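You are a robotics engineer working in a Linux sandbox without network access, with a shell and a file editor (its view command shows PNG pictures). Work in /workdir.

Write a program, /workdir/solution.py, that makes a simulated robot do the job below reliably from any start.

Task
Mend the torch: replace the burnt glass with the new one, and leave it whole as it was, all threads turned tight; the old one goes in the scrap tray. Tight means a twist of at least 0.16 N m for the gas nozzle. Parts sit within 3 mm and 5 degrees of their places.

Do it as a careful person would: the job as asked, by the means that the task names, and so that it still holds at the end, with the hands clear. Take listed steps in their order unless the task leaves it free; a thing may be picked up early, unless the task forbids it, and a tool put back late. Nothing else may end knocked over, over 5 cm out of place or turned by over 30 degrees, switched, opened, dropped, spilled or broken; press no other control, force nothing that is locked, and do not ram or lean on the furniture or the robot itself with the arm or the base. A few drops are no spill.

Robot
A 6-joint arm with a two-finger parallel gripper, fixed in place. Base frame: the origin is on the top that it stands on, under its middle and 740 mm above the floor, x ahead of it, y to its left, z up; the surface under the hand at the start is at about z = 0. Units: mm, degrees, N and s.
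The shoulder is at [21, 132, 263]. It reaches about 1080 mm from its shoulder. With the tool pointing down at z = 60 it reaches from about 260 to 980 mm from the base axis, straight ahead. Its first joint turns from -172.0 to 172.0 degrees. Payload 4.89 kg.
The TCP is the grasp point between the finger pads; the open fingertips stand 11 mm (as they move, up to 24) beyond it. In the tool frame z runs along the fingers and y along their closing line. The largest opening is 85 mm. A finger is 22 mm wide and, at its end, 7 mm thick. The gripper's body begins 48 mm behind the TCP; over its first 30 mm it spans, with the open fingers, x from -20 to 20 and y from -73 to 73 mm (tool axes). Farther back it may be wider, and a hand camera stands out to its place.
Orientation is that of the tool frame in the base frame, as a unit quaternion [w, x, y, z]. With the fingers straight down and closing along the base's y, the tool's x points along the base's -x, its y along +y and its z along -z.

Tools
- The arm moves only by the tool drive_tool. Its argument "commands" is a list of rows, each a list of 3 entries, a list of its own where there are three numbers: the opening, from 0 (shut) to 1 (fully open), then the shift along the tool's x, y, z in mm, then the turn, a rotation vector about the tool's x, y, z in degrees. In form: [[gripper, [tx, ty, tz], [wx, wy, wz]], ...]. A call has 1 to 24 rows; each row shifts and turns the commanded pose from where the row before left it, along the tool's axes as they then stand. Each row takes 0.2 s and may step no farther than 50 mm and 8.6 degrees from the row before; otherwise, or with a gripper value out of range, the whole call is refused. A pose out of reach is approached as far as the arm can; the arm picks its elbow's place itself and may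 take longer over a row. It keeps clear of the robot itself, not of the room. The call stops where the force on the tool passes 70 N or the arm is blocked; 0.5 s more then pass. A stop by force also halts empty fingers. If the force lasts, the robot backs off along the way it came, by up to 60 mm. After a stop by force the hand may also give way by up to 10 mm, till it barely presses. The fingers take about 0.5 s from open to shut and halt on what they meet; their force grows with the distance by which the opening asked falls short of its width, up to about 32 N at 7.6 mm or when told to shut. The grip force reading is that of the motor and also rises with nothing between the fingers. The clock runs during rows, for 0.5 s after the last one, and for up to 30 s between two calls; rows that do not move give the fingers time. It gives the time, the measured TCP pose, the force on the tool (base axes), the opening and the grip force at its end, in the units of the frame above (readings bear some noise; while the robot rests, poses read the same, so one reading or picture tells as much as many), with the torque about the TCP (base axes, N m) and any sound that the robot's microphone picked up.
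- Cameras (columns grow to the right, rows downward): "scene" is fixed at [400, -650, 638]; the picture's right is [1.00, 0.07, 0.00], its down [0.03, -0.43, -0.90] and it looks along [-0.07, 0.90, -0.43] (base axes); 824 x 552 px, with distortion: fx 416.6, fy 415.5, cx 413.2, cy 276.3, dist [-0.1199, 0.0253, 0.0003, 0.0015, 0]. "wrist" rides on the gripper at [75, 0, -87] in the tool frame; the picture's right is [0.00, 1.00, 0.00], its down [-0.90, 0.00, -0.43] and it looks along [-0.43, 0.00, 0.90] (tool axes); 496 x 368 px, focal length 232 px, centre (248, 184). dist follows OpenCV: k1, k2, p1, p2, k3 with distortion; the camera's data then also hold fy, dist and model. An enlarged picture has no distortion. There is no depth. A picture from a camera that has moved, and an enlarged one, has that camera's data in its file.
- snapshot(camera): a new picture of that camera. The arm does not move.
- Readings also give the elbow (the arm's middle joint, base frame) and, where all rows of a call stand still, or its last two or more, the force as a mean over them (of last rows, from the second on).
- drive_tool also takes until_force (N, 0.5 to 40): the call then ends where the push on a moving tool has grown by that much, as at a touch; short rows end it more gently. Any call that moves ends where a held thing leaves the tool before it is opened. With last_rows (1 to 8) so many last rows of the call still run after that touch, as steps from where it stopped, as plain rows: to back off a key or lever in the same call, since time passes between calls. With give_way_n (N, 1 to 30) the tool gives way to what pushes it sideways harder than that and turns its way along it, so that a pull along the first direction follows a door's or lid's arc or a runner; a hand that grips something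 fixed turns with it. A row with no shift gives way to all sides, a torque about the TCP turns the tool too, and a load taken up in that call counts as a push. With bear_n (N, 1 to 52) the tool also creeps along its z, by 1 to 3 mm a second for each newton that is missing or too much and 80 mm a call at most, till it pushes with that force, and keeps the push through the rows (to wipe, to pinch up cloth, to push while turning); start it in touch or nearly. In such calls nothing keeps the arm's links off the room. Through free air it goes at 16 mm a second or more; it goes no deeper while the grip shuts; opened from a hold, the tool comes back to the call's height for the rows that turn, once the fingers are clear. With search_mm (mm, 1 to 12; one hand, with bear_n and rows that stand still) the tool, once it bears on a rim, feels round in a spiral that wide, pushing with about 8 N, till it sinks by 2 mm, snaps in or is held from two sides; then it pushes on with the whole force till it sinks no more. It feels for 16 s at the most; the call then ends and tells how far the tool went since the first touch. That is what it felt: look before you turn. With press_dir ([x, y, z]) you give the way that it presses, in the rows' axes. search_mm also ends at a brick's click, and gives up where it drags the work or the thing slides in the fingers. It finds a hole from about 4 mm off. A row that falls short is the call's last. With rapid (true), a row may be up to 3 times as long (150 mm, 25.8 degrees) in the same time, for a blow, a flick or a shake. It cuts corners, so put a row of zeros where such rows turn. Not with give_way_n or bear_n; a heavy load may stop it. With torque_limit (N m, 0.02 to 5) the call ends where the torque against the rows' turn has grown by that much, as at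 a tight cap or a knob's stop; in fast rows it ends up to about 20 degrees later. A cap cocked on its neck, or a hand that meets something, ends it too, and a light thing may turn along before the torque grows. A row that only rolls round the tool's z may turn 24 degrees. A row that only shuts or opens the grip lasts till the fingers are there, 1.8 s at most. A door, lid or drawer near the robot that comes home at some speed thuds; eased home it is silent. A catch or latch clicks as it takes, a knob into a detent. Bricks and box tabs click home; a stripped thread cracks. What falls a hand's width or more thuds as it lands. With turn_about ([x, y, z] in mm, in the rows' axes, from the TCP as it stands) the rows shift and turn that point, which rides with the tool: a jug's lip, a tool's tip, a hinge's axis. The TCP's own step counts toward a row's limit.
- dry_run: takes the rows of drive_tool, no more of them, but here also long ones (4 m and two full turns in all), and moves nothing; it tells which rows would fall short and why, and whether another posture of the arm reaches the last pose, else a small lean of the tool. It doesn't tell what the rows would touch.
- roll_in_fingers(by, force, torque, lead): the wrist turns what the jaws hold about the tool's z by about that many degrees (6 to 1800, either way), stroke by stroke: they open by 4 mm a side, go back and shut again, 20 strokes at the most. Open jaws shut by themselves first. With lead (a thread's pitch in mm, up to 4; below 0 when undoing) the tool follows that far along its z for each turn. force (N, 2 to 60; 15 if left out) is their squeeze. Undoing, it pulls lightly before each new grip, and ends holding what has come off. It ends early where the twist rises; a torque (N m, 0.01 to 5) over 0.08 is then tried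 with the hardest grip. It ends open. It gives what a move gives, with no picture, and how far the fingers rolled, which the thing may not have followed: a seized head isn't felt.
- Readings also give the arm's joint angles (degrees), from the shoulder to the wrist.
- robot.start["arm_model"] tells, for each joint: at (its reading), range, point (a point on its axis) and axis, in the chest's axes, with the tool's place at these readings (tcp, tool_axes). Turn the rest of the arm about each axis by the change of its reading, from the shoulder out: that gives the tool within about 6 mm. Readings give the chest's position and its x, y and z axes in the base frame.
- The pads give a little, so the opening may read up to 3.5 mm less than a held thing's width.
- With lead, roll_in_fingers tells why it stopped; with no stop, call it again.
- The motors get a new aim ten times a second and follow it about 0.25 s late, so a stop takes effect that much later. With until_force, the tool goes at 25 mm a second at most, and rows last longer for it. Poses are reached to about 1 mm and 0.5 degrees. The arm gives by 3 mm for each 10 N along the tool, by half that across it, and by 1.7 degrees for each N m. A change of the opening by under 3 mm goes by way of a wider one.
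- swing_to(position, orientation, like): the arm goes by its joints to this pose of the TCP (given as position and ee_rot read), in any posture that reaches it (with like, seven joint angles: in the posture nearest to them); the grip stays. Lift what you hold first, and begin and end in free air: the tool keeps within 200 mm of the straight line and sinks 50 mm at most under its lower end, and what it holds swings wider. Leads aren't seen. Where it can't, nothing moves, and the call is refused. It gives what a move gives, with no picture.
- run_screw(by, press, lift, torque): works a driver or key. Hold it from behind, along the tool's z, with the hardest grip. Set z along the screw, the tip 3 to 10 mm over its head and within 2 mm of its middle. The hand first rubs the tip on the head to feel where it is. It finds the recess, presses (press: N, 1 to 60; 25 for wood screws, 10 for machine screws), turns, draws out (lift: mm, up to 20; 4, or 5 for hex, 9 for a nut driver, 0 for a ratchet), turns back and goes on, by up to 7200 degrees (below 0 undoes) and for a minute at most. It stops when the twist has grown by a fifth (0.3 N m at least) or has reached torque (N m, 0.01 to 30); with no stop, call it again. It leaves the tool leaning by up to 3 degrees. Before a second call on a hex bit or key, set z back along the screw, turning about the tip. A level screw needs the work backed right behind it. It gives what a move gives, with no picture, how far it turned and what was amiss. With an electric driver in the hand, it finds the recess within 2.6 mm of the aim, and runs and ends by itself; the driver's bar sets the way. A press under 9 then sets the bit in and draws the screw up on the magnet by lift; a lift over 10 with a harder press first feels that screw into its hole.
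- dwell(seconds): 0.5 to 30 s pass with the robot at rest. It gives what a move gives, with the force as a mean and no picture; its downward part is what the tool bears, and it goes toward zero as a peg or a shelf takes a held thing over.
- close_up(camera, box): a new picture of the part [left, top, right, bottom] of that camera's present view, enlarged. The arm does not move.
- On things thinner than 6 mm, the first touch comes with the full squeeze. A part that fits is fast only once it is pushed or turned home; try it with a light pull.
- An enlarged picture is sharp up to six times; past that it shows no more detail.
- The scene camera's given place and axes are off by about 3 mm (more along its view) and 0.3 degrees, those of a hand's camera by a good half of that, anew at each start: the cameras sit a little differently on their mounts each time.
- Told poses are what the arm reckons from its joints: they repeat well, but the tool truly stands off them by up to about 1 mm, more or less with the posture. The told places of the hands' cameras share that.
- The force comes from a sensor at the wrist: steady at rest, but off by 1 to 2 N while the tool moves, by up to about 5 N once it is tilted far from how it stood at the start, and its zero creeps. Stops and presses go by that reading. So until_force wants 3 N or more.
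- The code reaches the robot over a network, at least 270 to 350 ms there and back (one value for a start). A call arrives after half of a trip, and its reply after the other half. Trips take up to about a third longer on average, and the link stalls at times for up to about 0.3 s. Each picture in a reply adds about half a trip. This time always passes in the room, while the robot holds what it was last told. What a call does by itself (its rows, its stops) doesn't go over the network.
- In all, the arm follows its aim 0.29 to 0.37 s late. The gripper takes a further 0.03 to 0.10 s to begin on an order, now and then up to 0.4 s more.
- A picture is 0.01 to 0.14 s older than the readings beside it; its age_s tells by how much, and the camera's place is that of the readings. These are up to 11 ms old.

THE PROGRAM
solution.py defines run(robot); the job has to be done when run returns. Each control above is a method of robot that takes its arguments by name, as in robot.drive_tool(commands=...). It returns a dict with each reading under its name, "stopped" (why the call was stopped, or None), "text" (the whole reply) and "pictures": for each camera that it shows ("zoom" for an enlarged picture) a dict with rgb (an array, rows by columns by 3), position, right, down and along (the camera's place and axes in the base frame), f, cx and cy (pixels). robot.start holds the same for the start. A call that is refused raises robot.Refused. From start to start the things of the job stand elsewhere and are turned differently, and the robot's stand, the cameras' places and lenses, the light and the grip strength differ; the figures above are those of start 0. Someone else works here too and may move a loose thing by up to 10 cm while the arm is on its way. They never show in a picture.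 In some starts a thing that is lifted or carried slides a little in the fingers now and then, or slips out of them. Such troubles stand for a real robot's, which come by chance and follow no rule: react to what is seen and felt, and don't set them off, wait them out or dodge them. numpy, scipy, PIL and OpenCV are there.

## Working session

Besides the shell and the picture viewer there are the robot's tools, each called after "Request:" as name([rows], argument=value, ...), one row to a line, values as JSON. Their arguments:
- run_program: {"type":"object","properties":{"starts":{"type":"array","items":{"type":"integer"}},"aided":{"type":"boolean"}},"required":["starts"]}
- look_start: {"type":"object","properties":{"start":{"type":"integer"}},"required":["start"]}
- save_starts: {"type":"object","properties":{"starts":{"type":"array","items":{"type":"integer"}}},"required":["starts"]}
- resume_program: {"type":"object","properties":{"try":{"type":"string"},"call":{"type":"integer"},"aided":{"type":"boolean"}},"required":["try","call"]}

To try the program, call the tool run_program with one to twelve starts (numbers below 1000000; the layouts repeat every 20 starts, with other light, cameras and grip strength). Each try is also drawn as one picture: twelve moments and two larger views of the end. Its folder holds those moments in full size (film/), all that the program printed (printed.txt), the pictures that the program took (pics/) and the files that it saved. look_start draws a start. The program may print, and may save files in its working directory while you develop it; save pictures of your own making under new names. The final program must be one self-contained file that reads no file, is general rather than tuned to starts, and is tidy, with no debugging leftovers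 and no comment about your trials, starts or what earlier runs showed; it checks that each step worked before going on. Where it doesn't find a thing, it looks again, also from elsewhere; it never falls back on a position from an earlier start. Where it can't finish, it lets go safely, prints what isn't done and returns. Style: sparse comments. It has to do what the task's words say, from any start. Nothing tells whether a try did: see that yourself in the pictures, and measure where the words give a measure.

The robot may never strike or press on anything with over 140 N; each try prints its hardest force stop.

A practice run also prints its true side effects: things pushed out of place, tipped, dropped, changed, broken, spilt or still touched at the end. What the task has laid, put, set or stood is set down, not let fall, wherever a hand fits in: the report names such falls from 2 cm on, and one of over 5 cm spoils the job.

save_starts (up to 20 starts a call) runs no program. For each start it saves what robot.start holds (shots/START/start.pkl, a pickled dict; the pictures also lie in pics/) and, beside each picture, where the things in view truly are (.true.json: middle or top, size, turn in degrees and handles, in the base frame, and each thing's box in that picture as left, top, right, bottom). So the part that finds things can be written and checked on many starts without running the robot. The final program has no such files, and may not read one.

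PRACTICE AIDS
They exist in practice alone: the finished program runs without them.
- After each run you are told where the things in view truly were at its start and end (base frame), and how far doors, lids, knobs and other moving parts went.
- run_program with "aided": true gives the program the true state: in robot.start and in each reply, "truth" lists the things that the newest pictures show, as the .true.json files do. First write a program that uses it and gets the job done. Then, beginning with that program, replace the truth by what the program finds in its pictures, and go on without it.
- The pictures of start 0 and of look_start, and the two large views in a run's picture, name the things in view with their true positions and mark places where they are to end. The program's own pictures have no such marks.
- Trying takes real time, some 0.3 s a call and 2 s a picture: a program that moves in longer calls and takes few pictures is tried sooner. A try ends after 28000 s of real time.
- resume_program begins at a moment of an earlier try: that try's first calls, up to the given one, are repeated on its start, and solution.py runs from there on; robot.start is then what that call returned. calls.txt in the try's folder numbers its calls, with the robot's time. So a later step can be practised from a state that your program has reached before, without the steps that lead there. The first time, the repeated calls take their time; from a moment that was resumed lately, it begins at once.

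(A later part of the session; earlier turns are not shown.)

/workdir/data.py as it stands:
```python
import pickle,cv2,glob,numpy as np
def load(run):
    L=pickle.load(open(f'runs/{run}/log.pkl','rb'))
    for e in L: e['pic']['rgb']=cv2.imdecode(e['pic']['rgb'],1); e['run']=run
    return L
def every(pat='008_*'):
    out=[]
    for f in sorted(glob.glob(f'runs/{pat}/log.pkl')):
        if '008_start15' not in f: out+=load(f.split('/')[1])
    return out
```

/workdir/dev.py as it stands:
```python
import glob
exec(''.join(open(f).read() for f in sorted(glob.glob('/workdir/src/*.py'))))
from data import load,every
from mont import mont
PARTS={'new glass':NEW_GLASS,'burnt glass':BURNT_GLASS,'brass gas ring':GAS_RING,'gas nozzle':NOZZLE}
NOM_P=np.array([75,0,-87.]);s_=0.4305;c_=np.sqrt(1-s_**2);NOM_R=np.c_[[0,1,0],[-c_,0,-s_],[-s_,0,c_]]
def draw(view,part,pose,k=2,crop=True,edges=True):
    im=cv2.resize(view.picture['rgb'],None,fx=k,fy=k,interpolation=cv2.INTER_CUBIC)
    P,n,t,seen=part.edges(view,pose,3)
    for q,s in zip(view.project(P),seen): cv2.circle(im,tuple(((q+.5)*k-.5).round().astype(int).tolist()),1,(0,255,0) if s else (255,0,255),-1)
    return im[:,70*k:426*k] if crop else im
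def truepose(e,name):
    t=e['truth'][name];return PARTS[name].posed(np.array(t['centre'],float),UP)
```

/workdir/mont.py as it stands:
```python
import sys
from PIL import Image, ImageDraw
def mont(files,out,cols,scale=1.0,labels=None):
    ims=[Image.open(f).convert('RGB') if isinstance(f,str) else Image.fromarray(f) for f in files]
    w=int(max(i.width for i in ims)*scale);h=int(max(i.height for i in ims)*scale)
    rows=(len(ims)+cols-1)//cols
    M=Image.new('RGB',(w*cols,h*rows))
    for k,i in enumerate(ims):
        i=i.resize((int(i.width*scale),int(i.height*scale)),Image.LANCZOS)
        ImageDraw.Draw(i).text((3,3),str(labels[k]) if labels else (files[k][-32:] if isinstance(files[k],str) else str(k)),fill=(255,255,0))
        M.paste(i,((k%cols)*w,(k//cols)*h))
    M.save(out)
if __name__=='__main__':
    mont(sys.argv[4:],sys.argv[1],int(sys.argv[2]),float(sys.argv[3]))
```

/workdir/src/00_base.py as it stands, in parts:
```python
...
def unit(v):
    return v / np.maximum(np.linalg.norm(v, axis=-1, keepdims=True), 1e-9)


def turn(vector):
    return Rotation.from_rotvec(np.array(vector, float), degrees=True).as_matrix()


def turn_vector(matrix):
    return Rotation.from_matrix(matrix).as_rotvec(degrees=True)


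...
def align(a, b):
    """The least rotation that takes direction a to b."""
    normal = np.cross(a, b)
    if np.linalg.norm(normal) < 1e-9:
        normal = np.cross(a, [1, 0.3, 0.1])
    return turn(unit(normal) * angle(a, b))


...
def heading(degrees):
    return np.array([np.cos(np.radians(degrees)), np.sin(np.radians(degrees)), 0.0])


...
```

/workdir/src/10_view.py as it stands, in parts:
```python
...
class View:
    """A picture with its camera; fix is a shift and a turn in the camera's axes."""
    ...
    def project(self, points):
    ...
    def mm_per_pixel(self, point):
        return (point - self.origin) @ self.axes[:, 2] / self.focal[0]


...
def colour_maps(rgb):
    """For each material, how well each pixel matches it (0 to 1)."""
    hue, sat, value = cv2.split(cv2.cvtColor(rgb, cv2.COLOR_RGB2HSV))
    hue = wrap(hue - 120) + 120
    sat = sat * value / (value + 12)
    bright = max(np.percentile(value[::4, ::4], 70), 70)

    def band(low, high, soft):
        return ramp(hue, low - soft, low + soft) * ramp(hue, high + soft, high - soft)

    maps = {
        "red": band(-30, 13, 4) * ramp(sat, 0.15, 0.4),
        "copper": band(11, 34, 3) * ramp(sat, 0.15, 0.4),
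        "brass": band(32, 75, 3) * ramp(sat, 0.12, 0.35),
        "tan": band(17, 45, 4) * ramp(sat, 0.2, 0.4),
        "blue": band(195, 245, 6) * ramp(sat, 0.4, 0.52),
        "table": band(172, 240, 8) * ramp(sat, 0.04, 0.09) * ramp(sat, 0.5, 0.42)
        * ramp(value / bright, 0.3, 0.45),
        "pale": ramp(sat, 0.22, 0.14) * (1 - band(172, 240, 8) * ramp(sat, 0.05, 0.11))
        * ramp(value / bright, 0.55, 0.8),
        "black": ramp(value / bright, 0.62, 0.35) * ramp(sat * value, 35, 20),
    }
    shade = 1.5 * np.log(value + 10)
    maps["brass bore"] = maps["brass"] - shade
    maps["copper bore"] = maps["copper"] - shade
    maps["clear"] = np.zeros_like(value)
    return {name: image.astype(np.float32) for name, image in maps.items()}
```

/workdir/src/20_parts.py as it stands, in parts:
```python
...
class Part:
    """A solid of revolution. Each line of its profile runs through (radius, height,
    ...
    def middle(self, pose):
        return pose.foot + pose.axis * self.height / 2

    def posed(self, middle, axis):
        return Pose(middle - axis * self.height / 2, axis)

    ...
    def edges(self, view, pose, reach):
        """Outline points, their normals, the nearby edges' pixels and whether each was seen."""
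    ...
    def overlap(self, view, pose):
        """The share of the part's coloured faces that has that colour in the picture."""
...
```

View /workdir/start0/pics/000_scene.png

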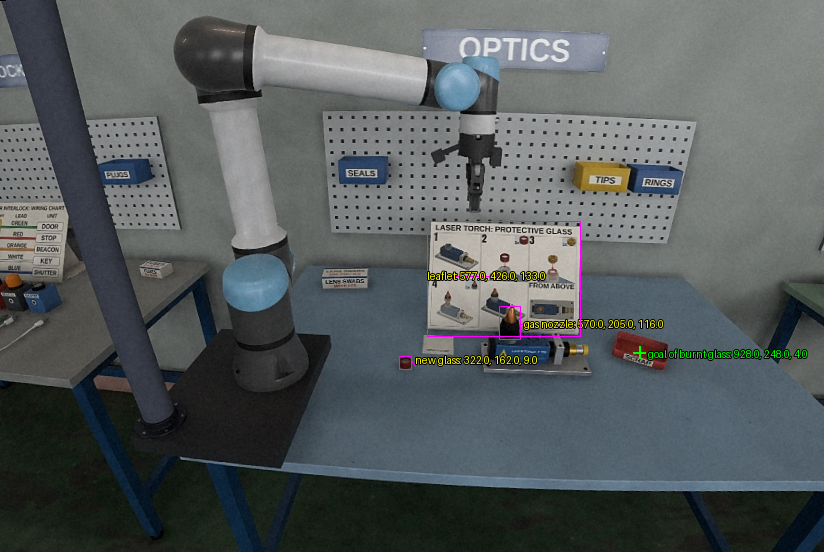

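View /workdir/start0/pics/000_wrist.png

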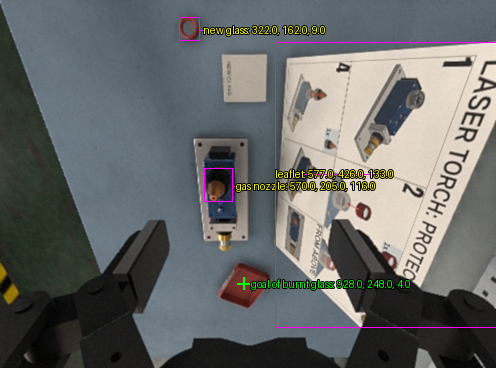

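```bash
cd /workdir && cat shots/0/pics/000_scene.true.json; echo; cat solution.py; python3 -c "
import json
for s in range(20):
    T={t['name']:t for f in ('scene','wrist') for t in (lambda d: d if isinstance(d,list) else d.get('things',d))(json.load(open(f'shots/{s}/pics/000_{f}.true.json')))}
    print(s,{k[:7]:(t.get('centre',t.get('top')),t.get('yaw'),t.get('tilt')) for k,t in T.items()})
"; nproc
```

```text
{"time_s": 0.0, "things": [{"name": "new glass", "centre": [322.0, 162.0, 9.0], "size": [30.0, 30.0, 18.0], "yaw": -28.0, "tilt": 0, "foot_top_z": [0.0, 18.0], "box": [399, 356, 411, 369]}, {"name": "gas nozzle", "centre": [570.0, 205.0, 116.0], "size": [48.0, 48.0, 72.0], "yaw": 0.0, "tilt": 0, "foot_top_z": [80.0, 152.0], "box": [499, 306, 520, 339]}, {"name": "scrap", "top": [928.0, 248.0, 4.0], "size": [124.0, 94.0], "yaw": -28.0}, {"name": "leaflet", "centre": [577.0, 426.0, 133.0], "size": [420.0, 193.0, 265.0], "yaw": 0.0, "tilt": 0, "foot_top_z": [0.0, 265.0], "box": [427, 221, 580, 336]}]}
import numpy as np, cv2, pickle
from scipy.spatial.transform import Rotation as Rot
DOWN=np.diag([-1.,1,-1])
def rot_of(r):
    w,x,y,z=r['ee_rot']; return Rot.from_quat([x,y,z,w]).as_matrix()
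def down(yaw): return Rot.from_euler('z',yaw,degrees=True).as_matrix()@DOWN
def wrap(a): return (a+180)%360-180
def swing(p): return np.degrees(np.arctan2(p[1],p[0])-np.arcsin(133/np.hypot(p[0],p[1])))
LOG=[]
class Lost(Exception): pass
class Arm:
    def __init__(s,robot):
        s.r=robot; s.last=robot.start; s.g=1.0; s.T={}
        s.note(robot.start)
        w=robot.start['pictures']['wrist']
        s.mp=s.R.T@(w['position']-s.p); s.mR=s.R.T@np.c_[w['right'],w['down'],w['along']]
    def note(s,r):
        for t in r.get('truth',[]):
            o=s.T.get(t['name']); c=t.get('centre',t.get('top'))
            s.T[t['name']]=t
    def c(s,n): return np.array(s.T[n].get('centre',s.T[n].get('top')))
    def take(s,r,tag=''):
        s.last=r; s.note(r)
        ex={k:v for k,v in r.items() if k not in('stopped','text','time','position','ee_rot','wrist_force','wrist_torque','gripper_width','grip_force','joint angles','elbow','chest position','chest axes','truth','pictures','mean force') and 'joints allow' not in k}
        h=[(n[:5],np.round(s.R.T@(s.c(n)-s.p)).tolist(),t.get('tilt')) for n,t in s.T.items() if 'centre' in t and np.linalg.norm(s.c(n)-s.p)<45]
        print(r['time'],tag,r['position'],'F',r['wrist_force'],'w',r['gripper_width'],r['grip_force'],h,ex or '',(r['stopped'] or '')[:90])
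        return r
    @property
    def p(s): return np.array(s.last['position'],float)
    @property
    def R(s): return rot_of(s.last)
    @property
    def yaw(s): j=s.last['joint angles']; return j[0]-j[6]
    def go(s,p,yaw=None,step=45,**k):
        p=np.array(p,float);p0,R0,y0=s.p,s.R,s.yaw
        if yaw is None: yaw=y0
        j1=swing(p); j7=wrap(j1-yaw)
        if abs(j7)>170: j7=np.sign(j7)*170
        yaw=j1-j7
        n=int(max(1,np.ceil(np.linalg.norm(p-p0)/step),np.ceil(abs(yaw-y0)/8)))
        rows=[];pa,Ra=p0,R0
        for i in range(1,n+1):
            pb=p0+(p-p0)*i/n;Rb=down(y0+(yaw-y0)*i/n)
            rows.append([s.g,(Ra.T@(pb-pa)).tolist(),Rot.from_matrix(Ra.T@Rb).as_rotvec(degrees=True).tolist()]);pa,Ra=pb,Rb
        if not k: rows.append([s.g,[0,0,0],[0,0,0]])
        for i in range(0,len(rows),24):
            r=s.take(s.r.drive_tool(commands=rows[i:i+24],**k),'go')
            if r['stopped']: break
        return r
    def grip(s,g):
        s.g=g
        return s.take(s.r.drive_tool(commands=[[g,[0,0,0],[0,0,0]]]*2),'grip')
    def keep(s,tag,r,name):
        s.note(r)
        pic=dict(r['pictures'][name]); pic['rgb']=cv2.imencode('.png',pic['rgb'])[1]
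        LOG.append(dict(tag=tag,pic=pic,p=s.p,R=s.R,w=s.last['gripper_width'],truth=dict(s.T)))
    def snap(s,tag,cam='wrist'): s.keep(tag,s.r.snapshot(camera=cam),cam)
    def zoom(s,tag,P,half=35):
        C=s.p+s.R@s.mp;d=(s.R@s.mR).T@(np.array(P)-C)
        u,v=248+231.8*d[0]/d[2],184+231.8*d[1]/d[2];h=max(half*231.8/d[2],30)
        u=np.clip(u,h*1.35,496-h*1.35);v=np.clip(v,h,368-h)
        s.keep(tag,s.r.close_up(camera='wrist',box=[int(u-h*1.35),int(v-h),int(u+h*1.35),int(v+h)]),'zoom')
    def held(s,name):
        if s.last['gripper_width']<20:
            print('LOST',name,s.T[name]); s.r.dwell(seconds=3); s.snap('lost','scene'); print(s.T[name])
            s.go([*s.p[:2],250]);s.grip(1);s.snap('lost');print(s.T[name]); c=s.c(name)
            if c[2]>-20:
                s.go([*c[:2],250]);s.zoom('lostz',c);s.go([*c[:2],170]);s.zoom('lostz',c)
            raise Lost()
def run(robot):
    import builtins
    global print
    Z=[0,0,0]
    a=Arm.__new__(Arm); a.r=robot;a.last=robot.start;a.g=0;a.T={};a.note(robot.start)
    print=lambda *x:None
    N=np.array([420,255.]);j=a.yaw
    def fine(p,n=4,show=True):
        p=np.array(p,float);R=down(j)
        t=np.array([-p[1],p[0]-60,0]);t/=np.linalg.norm(t)
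        for k in range(n):
            e=R.T@(p-a.p);w=Rot.from_matrix(a.R.T@R).as_rotvec(degrees=True)
            b=R.T@(np.array([0,0,6])+2.5*t)
            r=a.take(robot.drive_tool(commands=[[a.g,(b+e).tolist(),w.tolist()],[a.g,Z,Z],[a.g,(-b/2).tolist(),Z],[a.g,(-b/2).tolist(),Z],[a.g,Z,Z]]))
            if show:builtins.print('fine',np.round(a.p-p,1),np.round(Rot.from_matrix(R.T@a.R).as_rotvec(degrees=True),2),r['joint angles'])
    fine([*N,124],5);fine([*(N+[.4,.4]),124],2);fine([*(N+[-.4,.4]),124],2)
    def test(name,top,seat,offs):
        for off in offs:
            a.go([*a.p[:2],top],j);fine([*(N+off),top],2,False);p=a.p
            r=a.take(robot.drive_tool(commands=[[0,[0,0,1],Z]]*min(24,int(top-seat+4)) if top-seat<20 else [[0,[0,0,2],Z]]*20,until_force=4))
            builtins.print(name,off,np.round(p[:2]-N,1),np.round(a.p-[*N,seat],1),a.T[name]['tilt'],np.round(a.c(name)-a.p))
            if a.p[2]>seat+1.5:
                r=a.take(robot.drive_tool(commands=[[0,Z,Z]]*8,bear_n=6,search_mm=3))
                builtins.print('    search',np.round(a.p-[*N,seat],1),a.T[name]['tilt'],np.round(a.c(name)-a.p),r['text'].split('\n')[-1][:50])
        a.go([*a.p[:2],top],j);fine([*N,top],2,False);a.go([*a.p[:2],seat-5],j,until_force=6)
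    test('new glass',124,115.3,([0,0],[.5,0],[-.5,0],[0,.5],[0,-.5],[.8,0],[0,-.8]));a.grip(.55);a.go([*N,170],j)
    c=[480,135];a.go([*c[:2],170],j);a.go([*c[:2],31.5],j);a.grip(0);a.go([*c[:2],160],j);a.go([*N,160],j)
    test('brass gas ring',135,126,([0,0],[.6,0],[0,-.6],[-1,0],[0,1],[2,0]));a.grip(.55);a.go([*N,190],j);a.grip(.85)
    c=[390,134];a.go([*c[:2],190],j);a.go([*c[:2],29.5],j);a.grip(0);a.go([*c[:2],175],j);a.go([*N,175],j)
    test('gas nozzle',146,114.3,([0,0],[.7,0],[0,-.7],[-1.2,0],[0,1.2],[2,0],[0,3]))
0 {'new gla': ([322.0, 162.0, 9.0], -28.0, 0), 'gas noz': ([570.0, 205.0, 116.0], 0.0, 0), 'scrap': ([928.0, 248.0, 4.0], -28.0, None), 'leaflet': ([577.0, 426.0, 133.0], 0.0, 0)}
1 {'new gla': ([367.0, 184.0, 9.0], -123.0, 0), 'gas noz': ([470.0, 205.0, 116.0], 0.0, 0), 'scrap': ([786.0, 230.0, 4.0], -27.0, None), 'leaflet': ([410.0, 539.0, 133.0], -11.0, 0), 'scrap t': ([786.0, 230.0, 13.0], -27.0, 0)}
2 {'new gla': ([625.0, 67.0, 9.0], -172.0, 0), 'gas noz': ([470.0, 205.0, 116.0], 0.0, 0), 'scrap': ([774.0, 171.0, 4.0], -17.0, None), 'leaflet': ([372.0, 504.0, 133.0], -12.0, 0), 'swab ca': ([-20.0, 590.0, 23.0], 7.0, 0)}
3 {'new gla': ([545.0, 106.0, 9.0], 9.0, 0), 'gas noz': ([520.0, 205.0, 116.0], 0.0, 0), 'scrap': ([844.0, 223.0, 4.0], -13.0, None)}
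4 {'new gla': ([305.0, 134.0, 9.0], -101.0, 0), 'gas noz': ([570.0, 255.0, 116.0], 0.0, 0), 'scrap': ([890.0, 303.0, 4.0], 33.0, None)}
5 {'new gla': ([484.0, 0.0, 9.0], -106.0, 0), 'gas noz': ([470.0, 155.0, 116.0], 0.0, 0), 'scrap': ([746.0, 335.0, 4.0], 0.0, None)}
6 {'new gla': ([298.0, 332.0, 9.0], -41.0, 0), 'gas noz': ([470.0, 155.0, 116.0], 0.0, 0), 'scrap': ([779.0, 284.0, 4.0], -18.0, None), 'leaflet': ([492.0, 495.0, 133.0], 6.0, 0)}
7 {'new gla': ([213.0, 299.0, 13.0], -54.0, 0), 'gas noz': ([420.0, 255.0, 116.0], 0.0, 0), 'scrap': ([745.0, 198.0, 4.0], -11.0, None), 'leaflet': ([341.0, 535.0, 133.0], 14.0, 0)}
8 {'new gla': ([438.0, 397.0, 9.0], 56.0, 0), 'gas noz': ([570.0, 255.0, 116.0], 0.0, 0), 'scrap': ([901.0, 369.0, 4.0], 30.0, None)}
9 {'new gla': ([508.0, 60.0, 9.0], 119.0, 0), 'gas noz': ([420.0, 255.0, 116.0], 0.0, 0), 'scrap': ([723.0, 338.0, 4.0], -6.0, None), 'leaflet': ([344.0, 536.0, 133.0], -11.0, 0)}
10 {'new gla': ([405.0, 332.0, 9.0], -40.0, 0), 'gas noz': ([520.0, 255.0, 116.0], 0.0, 0), 'scrap': ([843.0, 254.0, 4.0], 31.0, None)}
11 {'new gla': ([884.0, -181.0, 9.0], 162.0, 0), 'gas noz': ([630.0, -255.0, 116.0], 180.0, 0), 'scrap': ([321.0, -288.0, 4.0], -179.0, None)}
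12 {'new gla': ([549.0, 399.0, 9.0], -83.0, 0), 'gas noz': ([570.0, 255.0, 116.0], 0.0, 0), 'scrap': ([865.0, 406.0, 4.0], -17.0, None), 'leaflet': ([513.0, 576.0, 133.0], -1.0, 0)}
13 {'new gla': ([428.0, -300.0, 9.0], 128.0, 0), 'gas noz': ([583.0, -223.0, 116.0], -45.0, 0), 'scrap': ([794.0, -413.0, 4.0], -47.0, None), 'leaflet': ([661.0, 14.0, 133.0], -39.0, 0)}
14 {'new gla': ([257.0, 294.0, 9.0], -49.0, 0), 'gas noz': ([370.0, 155.0, 116.0], 0.0, 0), 'scrap': ([660.0, 85.0, 4.0], -31.0, None)}
15 {'new gla': ([278.0, -259.0, 9.0], 49.0, 0), 'gas noz': ([255.0, -570.0, 116.0], -90.0, 0), 'scrap': ([278.0, -924.0, 4.0], -91.0, None)}
16 {'new gla': ([305.0, 173.0, 12.0], -173.0, 13), 'gas noz': ([520.0, 105.0, 116.0], 0.0, 0), 'scrap': ([796.0, 250.0, 4.0], -6.0, None), 'leaflet': ([593.0, 464.0, 133.0], -9.0, 0)}
17 {'new gla': ([471.0, 27.0, 9.0], 103.0, 0), 'gas noz': ([520.0, 205.0, 116.0], 0.0, 0), 'scrap': ([823.0, 259.0, 4.0], 3.0, None)}
18 {'new gla': ([505.0, 80.0, 9.0], -111.0, 0), 'gas noz': ([570.0, 205.0, 116.0], 0.0, 0), 'scrap': ([915.0, 293.0, 4.0], 7.0, None)}
19 {'new gla': ([181.0, -888.0, 9.0], 41.0, 0), 'gas noz': ([245.0, -630.0, 116.0], 90.0, 0), 'scrap': ([292.0, -303.0, 4.0], 104.0, None), 'leaflet': ([-102.0, -505.0, 133.0], 72.0, 0)}
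2
```

```bash
cd /workdir && python3 -c "
from data import *
from mont import mont
L=load('008_start9')
print([e['tag'] for e in L])
S=[e for e in L if e['tag'] not in ('nozzle far','nozzle near','over')]
S=[L[0],L[1],L[8]]+S
mont([e['pic']['rgb'] for e in S],'v/a.png',6,0.5,[e['tag'] for e in S])
"
```

```text
['over', 'nozzle far', 'over', 'nozzle far', 'over', 'nozzle far', 'over', 'nozzle far', 'nozzle near', 'nozzle near', 'nozzle near', 'nozzle near', 'nozzle hand', 'gas nozzle hand', 'spot', 'gas nozzle put', 'brass gas ring high', 'brass gas ring low', 'brass gas ring hand', 'brass gas ring put', 'burnt glass high', 'burnt glass low', 'burnt glass hand', 'tray', 'burnt glass put', 'new glass high', 'new glass low', 'new glass hand', 'new glass hover', 'new glass put', 'brass gas ring high', 'brass gas ring low', 'brass gas ring hand', 'brass gas ring hover', 'brass gas ring put', 'gas nozzle high', 'gas nozzle low', 'gas nozzle hand', 'nozzle end']
```

View /workdir/v/a.png

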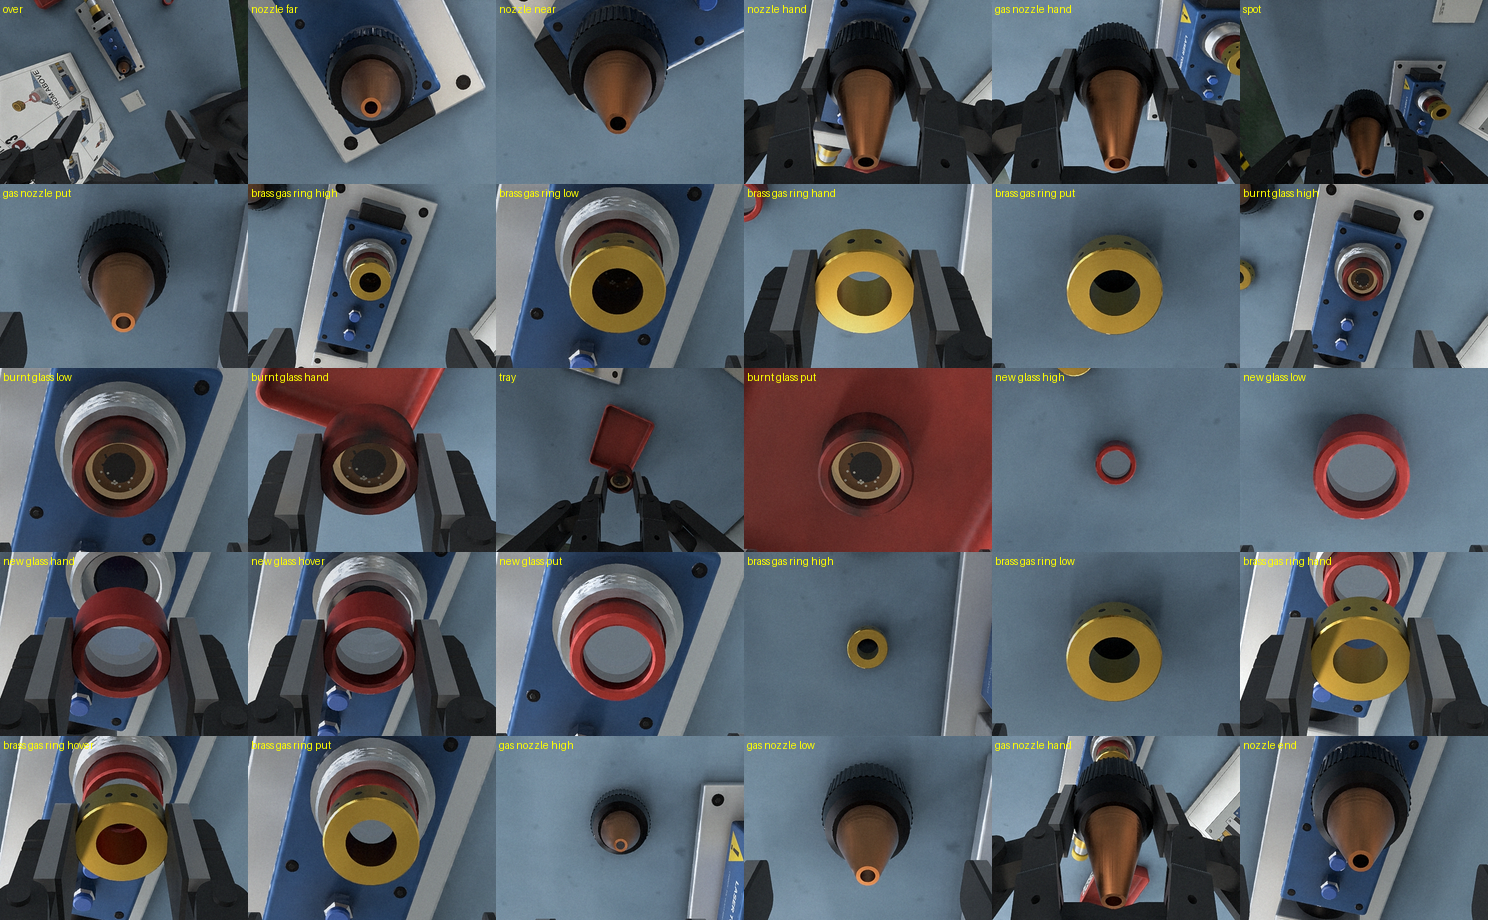

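```bash
cd /workdir && cat > t2.py <<'E'
from dev import *
import pickle
FIX=pickle.load(open('fix.pkl','rb'))
D=every()
for e in D:
    if e['tag'].startswith('lost'): print(e['run'],e['tag'],{k:(t.get('centre'),t.get('tilt'),t.get('yaw')) for k,t in e['truth'].items() if k in PARTS})
S=[e for e in D if e['tag']=='lostz']
S+= [e for e in D if e['tag']=='gas nozzle low'][:2]
mont([e['pic']['rgb'] for e in S],'v/a.png',3,1,[e['run']+e['tag'] for e in S])
E
python3 t2.py
```

```text
008_start16 lost {'new glass': ([305.0, 173.0, 12.0], 13, -173.0), 'gas nozzle': ([315.0, -131.0, 19.0], 114, -32.0), 'brass gas ring': ([403.0, 111.0, 15.0], 90, 112.0), 'burnt glass': ([416.0, 138.0, 9.0], 0, -39.0)}
008_start16 lost {'new glass': ([305.0, 173.0, 12.0], 13, -173.0), 'gas nozzle': ([329.0, -130.0, 19.0], 114, -97.0), 'brass gas ring': ([403.0, 111.0, 15.0], 90, 112.0), 'burnt glass': ([416.0, 138.0, 9.0], 0, -39.0)}
008_start16 lostz {'new glass': ([305.0, 173.0, 12.0], 13, -173.0), 'gas nozzle': ([329.0, -130.0, 19.0], 114, -97.0), 'brass gas ring': ([403.0, 111.0, 15.0], 90, 112.0), 'burnt glass': ([416.0, 138.0, 9.0], 0, -39.0)}
008_start16 lostz {'new glass': ([305.0, 173.0, 12.0], 13, -173.0), 'gas nozzle': ([329.0, -130.0, 19.0], 114, -97.0), 'brass gas ring': ([403.0, 111.0, 15.0], 90, 112.0), 'burnt glass': ([416.0, 138.0, 9.0], 0, -39.0)}
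008_start2 lost {'new glass': ([625.0, 67.0, 9.0], 0, -172.0), 'gas nozzle': ([470.0, 205.0, 120.0], 0, 93.0), 'brass gas ring': ([470.0, 205.0, 103.0], 0, 0.0)}
008_start2 lost {'new glass': ([625.0, 67.0, 9.0], 0, -172.0), 'gas nozzle': ([470.0, 205.0, 120.0], 0, 93.0), 'brass gas ring': ([470.0, 205.0, 103.0], 0, 0.0)}
008_start2 lostz {'new glass': ([625.0, 67.0, 9.0], 0, -172.0), 'gas nozzle': ([470.0, 205.0, 120.0], 0, 93.0), 'brass gas ring': ([470.0, 205.0, 103.0], 0, 0.0)}
008_start2 lostz {'new glass': ([625.0, 67.0, 9.0], 0, -172.0), 'gas nozzle': ([470.0, 205.0, 120.0], 0, 93.0), 'brass gas ring': ([470.0, 205.0, 103.0], 0, 0.0)}
008_start6 lost {'new glass': ([298.0, 332.0, 9.0], 0, -41.0), 'gas nozzle': ([495.0, 51.0, 19.0], 114, -9.0), 'brass gas ring': ([497.0, -74.0, 9.0], 180, 33.0), 'burnt glass': ([465.0, 164.0, 97.0], 0, 28.0)}
008_start6 lost {'new glass': ([298.0, 332.0, 9.0], 0, -41.0), 'gas nozzle': ([495.0, 51.0, 19.0], 114, -9.0), 'brass gas ring': ([497.0, -74.0, 9.0], 180, 33.0), 'burnt glass': ([465.0, 164.0, 97.0], 0, 28.0)}
008_start6 lostz {'new glass': ([298.0, 332.0, 9.0], 0, -41.0), 'gas nozzle': ([495.0, 51.0, 19.0], 114, -9.0), 'brass gas ring': ([497.0, -74.0, 9.0], 180, 33.0), 'burnt glass': ([465.0, 164.0, 97.0], 0, 28.0)}
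008_start6 lostz {'new glass': ([298.0, 332.0, 9.0], 0, -41.0), 'gas nozzle': ([495.0, 51.0, 19.0], 114, -9.0), 'brass gas ring': ([497.0, -74.0, 9.0], 180, 33.0), 'burnt glass': ([465.0, 164.0, 97.0], 0, 28.0)}
008_start7 lost {'new glass': ([213.0, 299.0, 13.0], 0, -54.0), 'gas nozzle': ([420.0, 255.0, 121.0], 0, 118.0), 'brass gas ring': ([420.0, 255.0, 103.0], 0, 0.0)}
008_start7 lost {'new glass': ([213.0, 299.0, 13.0], 0, -54.0), 'gas nozzle': ([420.0, 255.0, 120.0], 0, 118.0), 'brass gas ring': ([420.0, 255.0, 103.0], 0, 0.0)}
008_start7 lostz {'new glass': ([213.0, 299.0, 13.0], 0, -54.0), 'gas nozzle': ([420.0, 255.0, 120.0], 0, 118.0), 'brass gas ring': ([420.0, 255.0, 103.0], 0, 0.0)}
008_start7 lostz {'new glass': ([213.0, 299.0, 13.0], 0, -54.0), 'gas nozzle': ([420.0, 255.0, 120.0], 0, 118.0), 'brass gas ring': ([420.0, 255.0, 103.0], 0, 0.0)}
```

View /workdir/v/a.png

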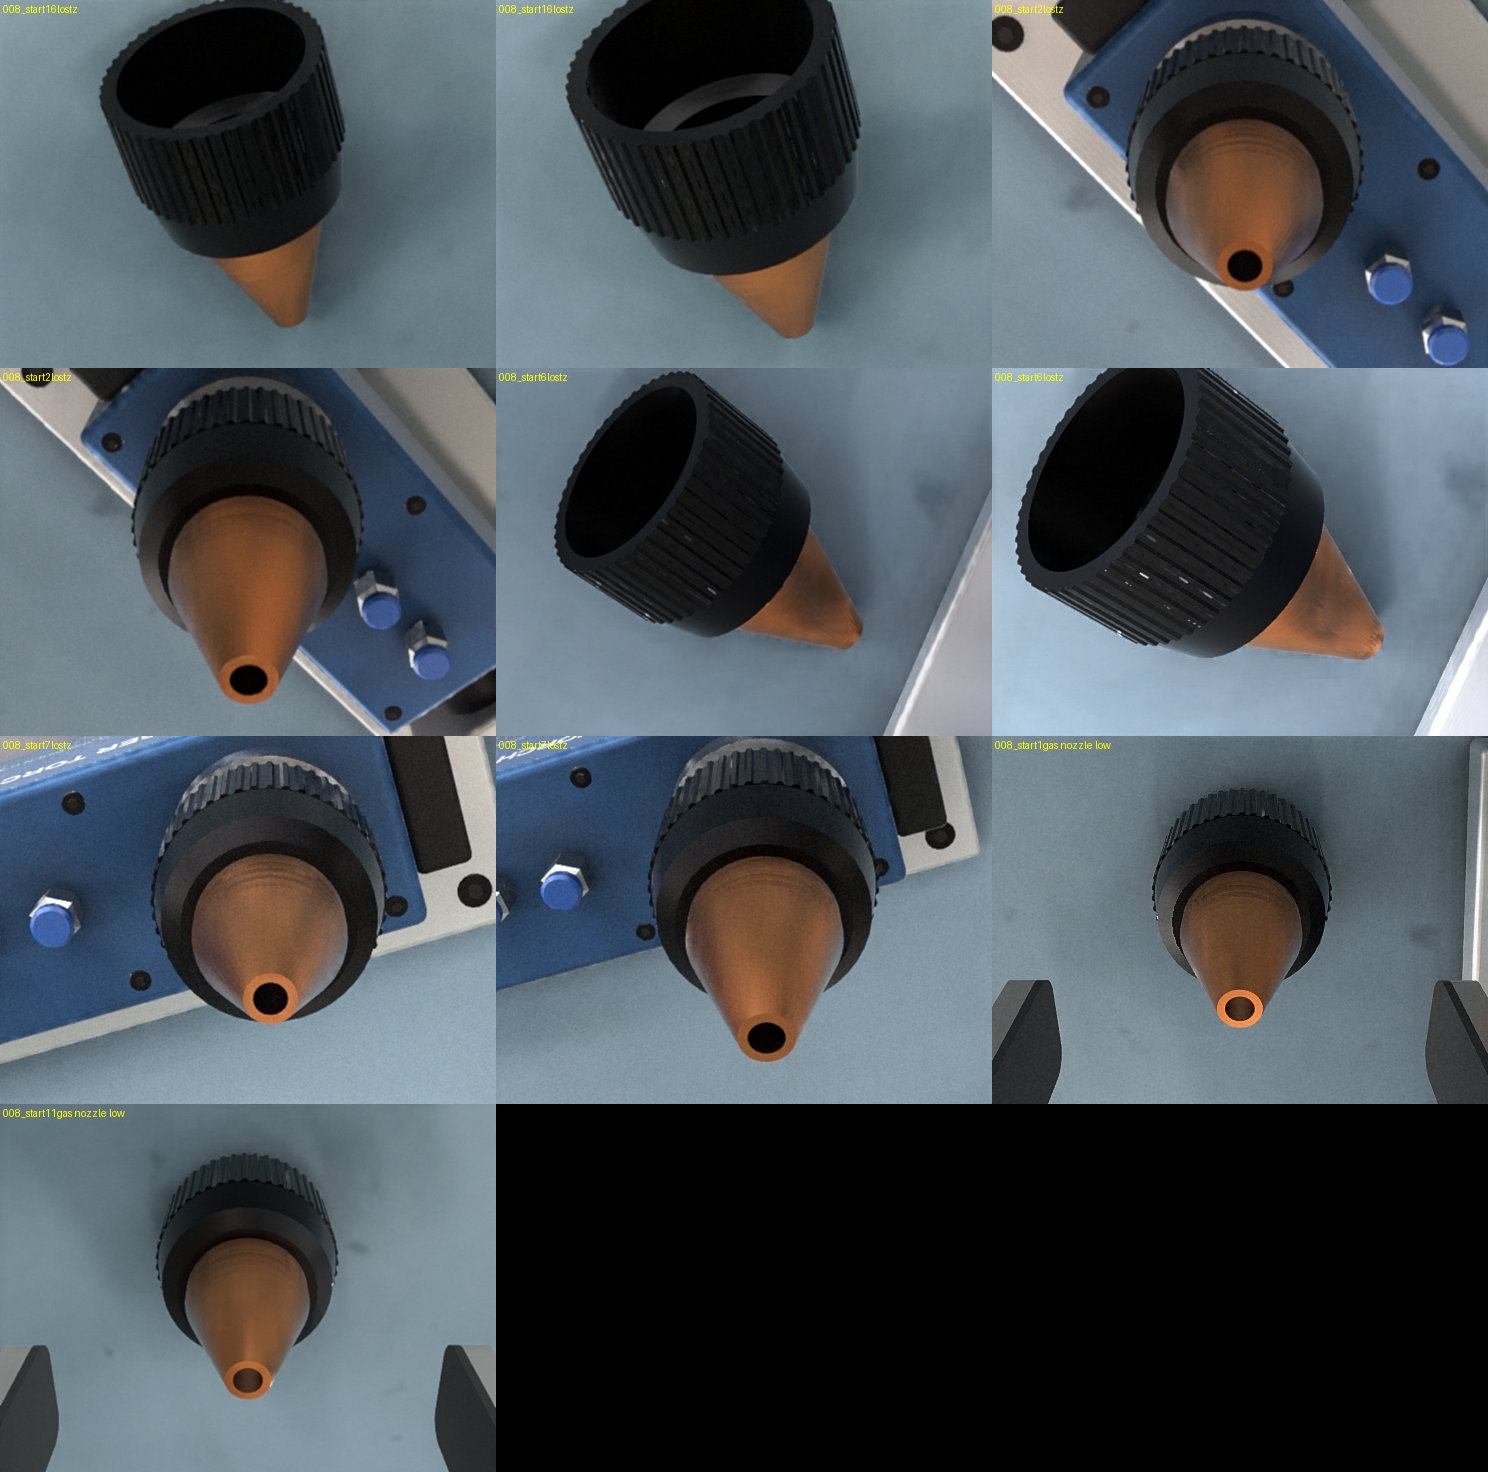

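```bash
cd /workdir && cat > t3.py <<'E'
from dev import *
import pickle,sys
FIX=pickle.load(open('fix.pkl','rb'))
D=every()
def refine(name,colour,lines,sig,tags,zs=.4):
    lines=[[list(p) for p in l] for l in lines]
    S=[e for e in D if e['tag'] in tags and name in e['truth']]
    V=[View(e['pic'],FIX[e['run']][:6]) for e in S]
    P=[];P0=[];keep=[]
    for e in S:
        t=e['truth'][name];c=np.array(t['centre'],float)
        ax=UP
        if t['tilt']>60:
            ax=heading({'008_start16':0,'008_start6':0}[e['run']])
            best=None
            pt=Part(name,colour,0,*[[tuple(p) for p in l] for l in lines]);v=V[len(P)]
            for a in range(0,360,15):
                ax=heading(a)*np.sin(np.radians(t['tilt']))+UP*np.cos(np.radians(t['tilt']))
                s=pt.overlap(v,pt.posed(c,ax))
                if best is None or s>best[0]: best=(s,ax)
            ax=best[1]
        P.append((c,ax));P0.append((c,ax,t['tilt']>3))
    verts=[p for l in lines for p in l];v0=np.array([p[:2] for p in verts],float);nv=len(verts)
    segs=[];k=0
    for l in lines:
        segs+=[(k+i,k+i+1) for i in range(len(l)-1)];k+=len(l)
    for it in range(7):
        part=Part(name,colour,0,*[[tuple(p) for p in l] for l in lines])
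        cur=np.array([p[:2] for p in verts],float)
        H=np.zeros((2*nv+6*len(S),)*2);g=np.zeros(len(H));cnt=np.zeros(nv);sh=[]
        for i,(v,(c,ax)) in enumerate(zip(V,P)):
            if it==0:
                f=part.fit(v,part.posed(c,ax),trust=(5,5,.3),lean=20 if P0[i][2] else .1,within=3);c,ax=part.middle(f.pose),f.pose.axis;P[i]=(c,ax)
            pose=part.posed(c,ax);sc=v.mm_per_pixel(c);reach=max((1.5 if it<3 else .5)/sc,2)
            pts,n,t,seen=part.edges(v,pose,reach);tot=len(seen);pts,n,t=pts[seen],n[seen],t[seen]
            px=v.project(pts);miss=((t-px)*n).sum(1);sh.append((abs(miss)<max(1.2,.3/sc)).sum()/max(tot,1))
            sl=np.stack([((v.project(pts+.01*e)-px)*n).sum(1)*100 for e in np.eye(3)],1)
            z=(pts-pose.foot)@ax;rad=pts-pose.foot-z[:,None]*ax;r=np.linalg.norm(rad,axis=1);rad=unit(rad)
            J=np.zeros((len(pts),len(H)));q=np.c_[r,z];best=np.full(len(pts),1e9);W=np.zeros((len(pts),nv))
            for a,b in segs:
                d=cur[b]-cur[a];tt=np.clip((q-cur[a])@d/(d@d),0,1);dist=np.linalg.norm(cur[a]+tt[:,None]*d-q,axis=1)
                m=dist<best-1e-6;best[m]=dist[m];W[m]=0;W[m,a]=1-tt[m];W[m,b]=tt[m]
            J[:,0:2*nv:2]=W*(sl*rad).sum(1)[:,None];J[:,1:2*nv:2]=W*(sl@ax)[:,None];cnt+=W.sum(0)
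            o=2*nv+6*i;J[:,o:o+3]=sl;J[:,o+3:o+6]=np.radians(np.cross(pts-c,sl))
            w=.5/(1+(miss/(.35*reach))**2)**2
            H+=(J.T*w)@J;g+=(J.T*w)@miss
            pr=1/np.r_[5,5,zs,[10 if P0[i][2] else .1]*3]**2;dr=np.r_[c-P0[i][0],turn_vector(align(P0[i][1],ax))]
            H[o:o+6,o:o+6]+=np.diag(pr);g[o:o+6]-=pr*dr
        pr=1/np.array(sig,float).ravel()**2;H[:2*nv,:2*nv]+=np.diag(pr);g[:2*nv]-=pr*(cur-v0).ravel()
        st=np.linalg.solve(H,g)
        for p,d,s in zip(verts,st[:2*nv].reshape(-1,2),sig):
            for k in(0,1):
                if s[k]>.002:p[k]+=d[k]
        for i in range(len(S)):
            o=2*nv+6*i;P[i]=(P[i][0]+st[o:o+3],turn(st[o+3:o+6])@P[i][1])
        print(it,np.round(np.mean(sh),2),[(round(p[0],2),round(p[1],2)) for p in verts])
    print(cnt.round())
    for tag in tags: print(tag,np.round([s for s,e in zip(sh,S) if e['tag']==tag],2)[:12],np.round([P[i][0][2]-P0[i][0][2] for i,e in enumerate(S) if e['tag']==tag],1)[:12])
    return part,S,V,P
F=1e-3
if __name__=='__main__':
    part,S,V,P=refine('gas nozzle','copper',[[(0,30,'black'),(20.3,30,'black'),(20.3,0,'black'),(23.7,0,'black'),(23.7,26,'black'),(22.5,26.1,'black'),(21,36,'black'),(17,40,'black'),(14,40.01,'copper'),(13.7,46,'copper'),(4.3,72,'copper'),(2.9,72,'copper bore'),(2.9,60,'copper bore'),(0,60,'clear')]],
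      [(F,F),(F,F),(F,F),(1,F),(1,3),(1,3),(2,3),(2,3),(1,3),(1,3),(1,F),(1,F),(F,F),(F,F)],('nozzle near','gas nozzle low','gas nozzle put','lostz'))
    idx=[[i for i,e in enumerate(S) if e['tag']==t] for t in('nozzle near','gas nozzle low','lostz')]
    mont([draw(V[i],part,part.posed(*P[i]))[:,60:-60] for i in (idx[0][0],idx[1][1],idx[2][1],idx[2][4])],'v/a.png',4,.7)
E
python3 t3.py 2>&1 | sed 's/np.float64//g'
```

```text
0 0.5 [(0, 30), (20.3, 30), (20.3, 0), ((23.78), 0), ((23.79), (23.67)), ((22.32), (25.99)), ((20.65), (35.32)), ((18.36), (37.47)), ((14.66), (39.5)), ((14.27), (43.86)), ((4.39), 72), ((2.86), 72), (2.9, 60), (0, 60)]
1 0.69 [(0, 30), (20.3, 30), (20.3, 0), ((23.79), 0), ((23.84), (22.5)), ((21.66), (27.22)), ((20.77), (34.39)), ((19.4), (35.6)), ((14.74), (38.3)), ((14.56), (42.85)), ((4.4), 72), ((2.86), 72), (2.9, 60), (0, 60)]
2 0.81 [(0, 30), (20.3, 30), (20.3, 0), ((23.8), 0), ((23.88), (21.94)), ((21.53), (27.55)), ((20.85), (34.11)), ((19.76), (34.97)), ((14.64), (37.39)), ((14.59), (42.71)), ((4.4), 72), ((2.86), 72), (2.9, 60), (0, 60)]
3 0.86 [(0, 30), (20.3, 30), (20.3, 0), ((23.81), 0), ((23.89), (21.82)), ((21.73), (27.28)), ((20.88), (34.05)), ((19.81), (34.86)), ((14.6), (37.23)), ((14.59), (42.8)), ((4.42), 72), ((2.86), 72), (2.9, 60), (0, 60)]
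4 0.85 [(0, 30), (20.3, 30), (20.3, 0), ((23.82), 0), ((23.9), (21.73)), ((21.72), (27.32)), ((20.9), (33.99)), ((19.81), (34.82)), ((14.59), (37.17)), ((14.58), (42.84)), ((4.43), 72), ((2.86), 72), (2.9, 60), (0, 60)]
5 0.84 [(0, 30), (20.3, 30), (20.3, 0), ((23.84), 0), ((23.9), (21.68)), ((21.73), (27.29)), ((20.91), (33.97)), ((19.78), (34.83)), ((14.58), (37.15)), ((14.58), (42.86)), ((4.44), 72), ((2.86), 72), (2.9, 60), (0, 60)]
6 0.84 [(0, 30), (20.3, 30), (20.3, 0), ((23.84), 0), ((23.91), (21.64)), ((21.73), (27.28)), ((20.92), (33.96)), ((19.73), (34.86)), ((14.58), (37.15)), ((14.58), (42.87)), ((4.44), 72), ((2.86), 72), (2.9, 60), (0, 60)]
[0.000e+00 2.800e+01 9.000e+00 2.392e+03 1.676e+03 3.100e+01 1.305e+03
 5.400e+01 1.786e+03 1.785e+03 1.581e+03 1.906e+03 1.000e+00 0.000e+00]
nozzle near [0.77 0.84 0.88 0.84 0.87 0.85 0.81 0.81 0.81 0.81 0.89 0.81] [-0.6 -0.7 -0.6 -0.6  0.6  0.7  0.7  0.8 -0.7 -0.6 -0.6 -0.5]
gas nozzle low [0.89 0.93 0.82 0.9  0.86] [-0.4  0.7 -0.6  0.5  0.7]
gas nozzle put [0.86 0.92 0.83 0.91 0.9 ] [-0.6  0.8 -0.6  0.5  0.6]
lostz [0.85 0.86 0.73 0.82 0.88 0.86 0.88 0.91] [-0.4 -0.5  0.2  0.3 -0.2 -0.3 -0.1 -0.2]
```

View /workdir/v/a.png

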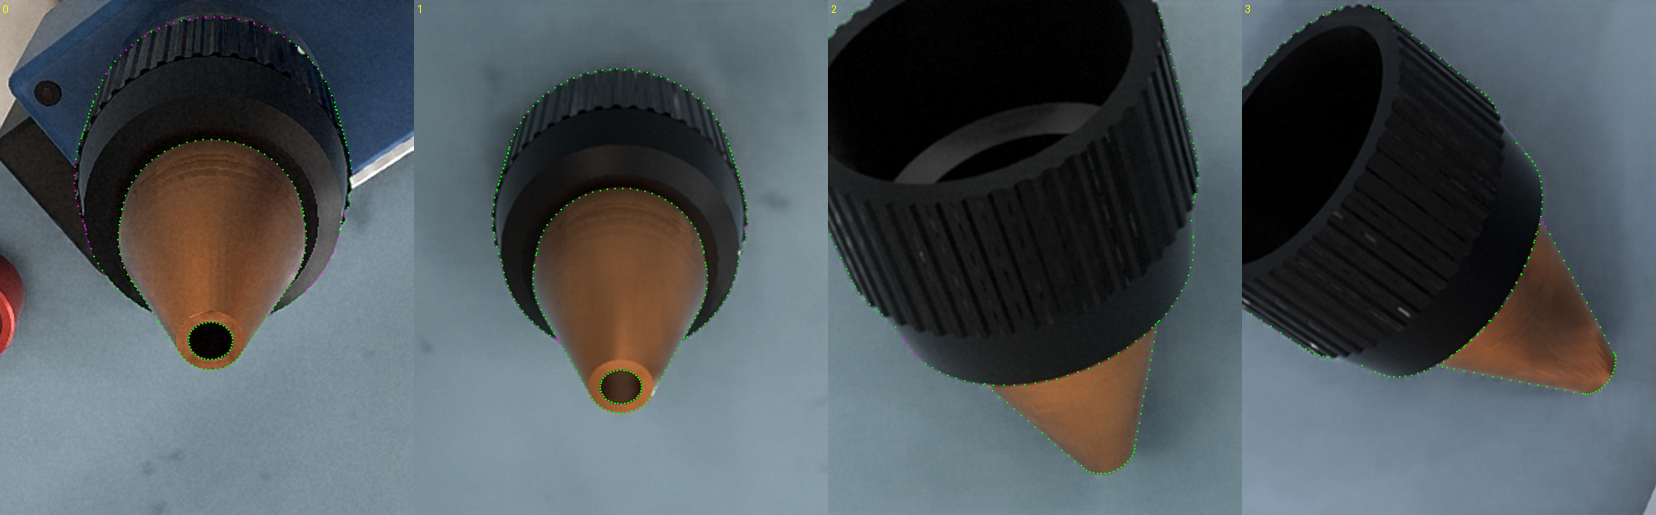

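```bash
cd /workdir && cat > t4.py <<'E'
from t3 import *
ims=[]
part,S,V,P=refine('new glass','red',[[(11.2,0,'red'),(14,0,'red'),(15,1,'red'),(15,17,'red'),(14,18,'red'),(11.2,18,'red'),(11.2,12,'clear'),(0,12,'clear')]],
  [(F,F),(1,F),(.5,1),(.5,1),(1,F),(1,F),(1,3),(F,F)],('new glass low','new glass put'),zs=.8)
ims+=[draw(V[i],part,part.posed(*P[i]))[:,60:-60] for i in (0,1)]
part,S,V,P=refine('burnt glass','red',[[(11.2,0,'red'),(14,0,'red'),(15,1,'red'),(15,17,'red'),(14,18,'red'),(11.2,18,'red'),(11.2,12,'tan'),(0,12,'clear')]],
  [(F,F),(1,F),(.5,1),(.5,1),(1,F),(1,F),(1,3),(F,F)],('burnt glass low',),zs=.8)
ims+=[draw(V[i],part,part.posed(*P[i]))[:,60:-60] for i in (0,1)]
part,S,V,P=refine('brass gas ring','brass',[[(8, 0, "brass"), (10.8, 0, "brass"), (10.8, 5.5, "brass"), (15, 5.51, "brass"),
                 (15, 17, "brass"), (14.5, 17.5, "brass"), (8, 17.5, "brass bore"), (8, 0, "clear")]],
  [(F,F),(F,F),(F,F),(.5,1),(.5,1),(1,F),(1,F),(F,F)],('brass gas ring low','brass gas ring put'),zs=.8)
ims+=[draw(V[i],part,part.posed(*P[i]))[:,60:-60] for i in (0,1,3,4)]
mont(ims,'v/a.png',4,.65)
E
python3 t4.py 2>&1 | sed 's/np.float64//g' | grep -v '^[0-5] '
```

```text
6 0.83 [(11.2, 0), ((14.07), 0), ((14.93), (1.84)), ((14.91), (18.11)), ((14.0), 18), ((10.92), 18), ((10.94), (12.95)), (0, 12)]
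[  3.   9. 383. 518.   0. 266. 319.   0.]
new glass low [0.86 0.86 0.94 0.99 0.88] [-1.1  0.5 -1.   0.3  0.7]
new glass put [0.73 0.74 0.72 0.8  0.78] [-0.8  0.9 -1.   0.6  0.8]
6 0.84 [(11.2, 0), ((13.69), 0), ((15.31), (4.44)), ((14.93), (17.83)), ((14.0), 18), ((11.01), 18), ((10.93), (12.74)), (0, 12)]
[  1.  17. 201. 234.   0. 130. 162.   0.]
burnt glass low [0.86 0.81 0.87 0.81 0.88] [-1.1  0.9 -1.   0.1  0.8]
6 0.82 [(8, 0), (10.8, 0), (10.8, 5.5), ((14.64), (4.22)), ((15.03), (16.67)), ((14.6), 17.5), ((7.91), 17.5), (8, 0)]
[ 132.    5.    9.  683. 1039.  324. 1097.    3.]
brass gas ring low [0.87 0.75 0.84 0.8  0.86 0.76 0.78 0.76 0.85 0.75] [-0.4 -1.3  1.1  0.1 -0.5 -1.4  0.3 -0.1  1.5  0.4]
brass gas ring put [0.76 0.93 0.78 0.93 0.75 0.93 0.75 0.9  0.75 0.92] [-1.3 -0.5  0.2  1.2 -1.2 -0.3 -0.   0.6  0.6  1.2]
```

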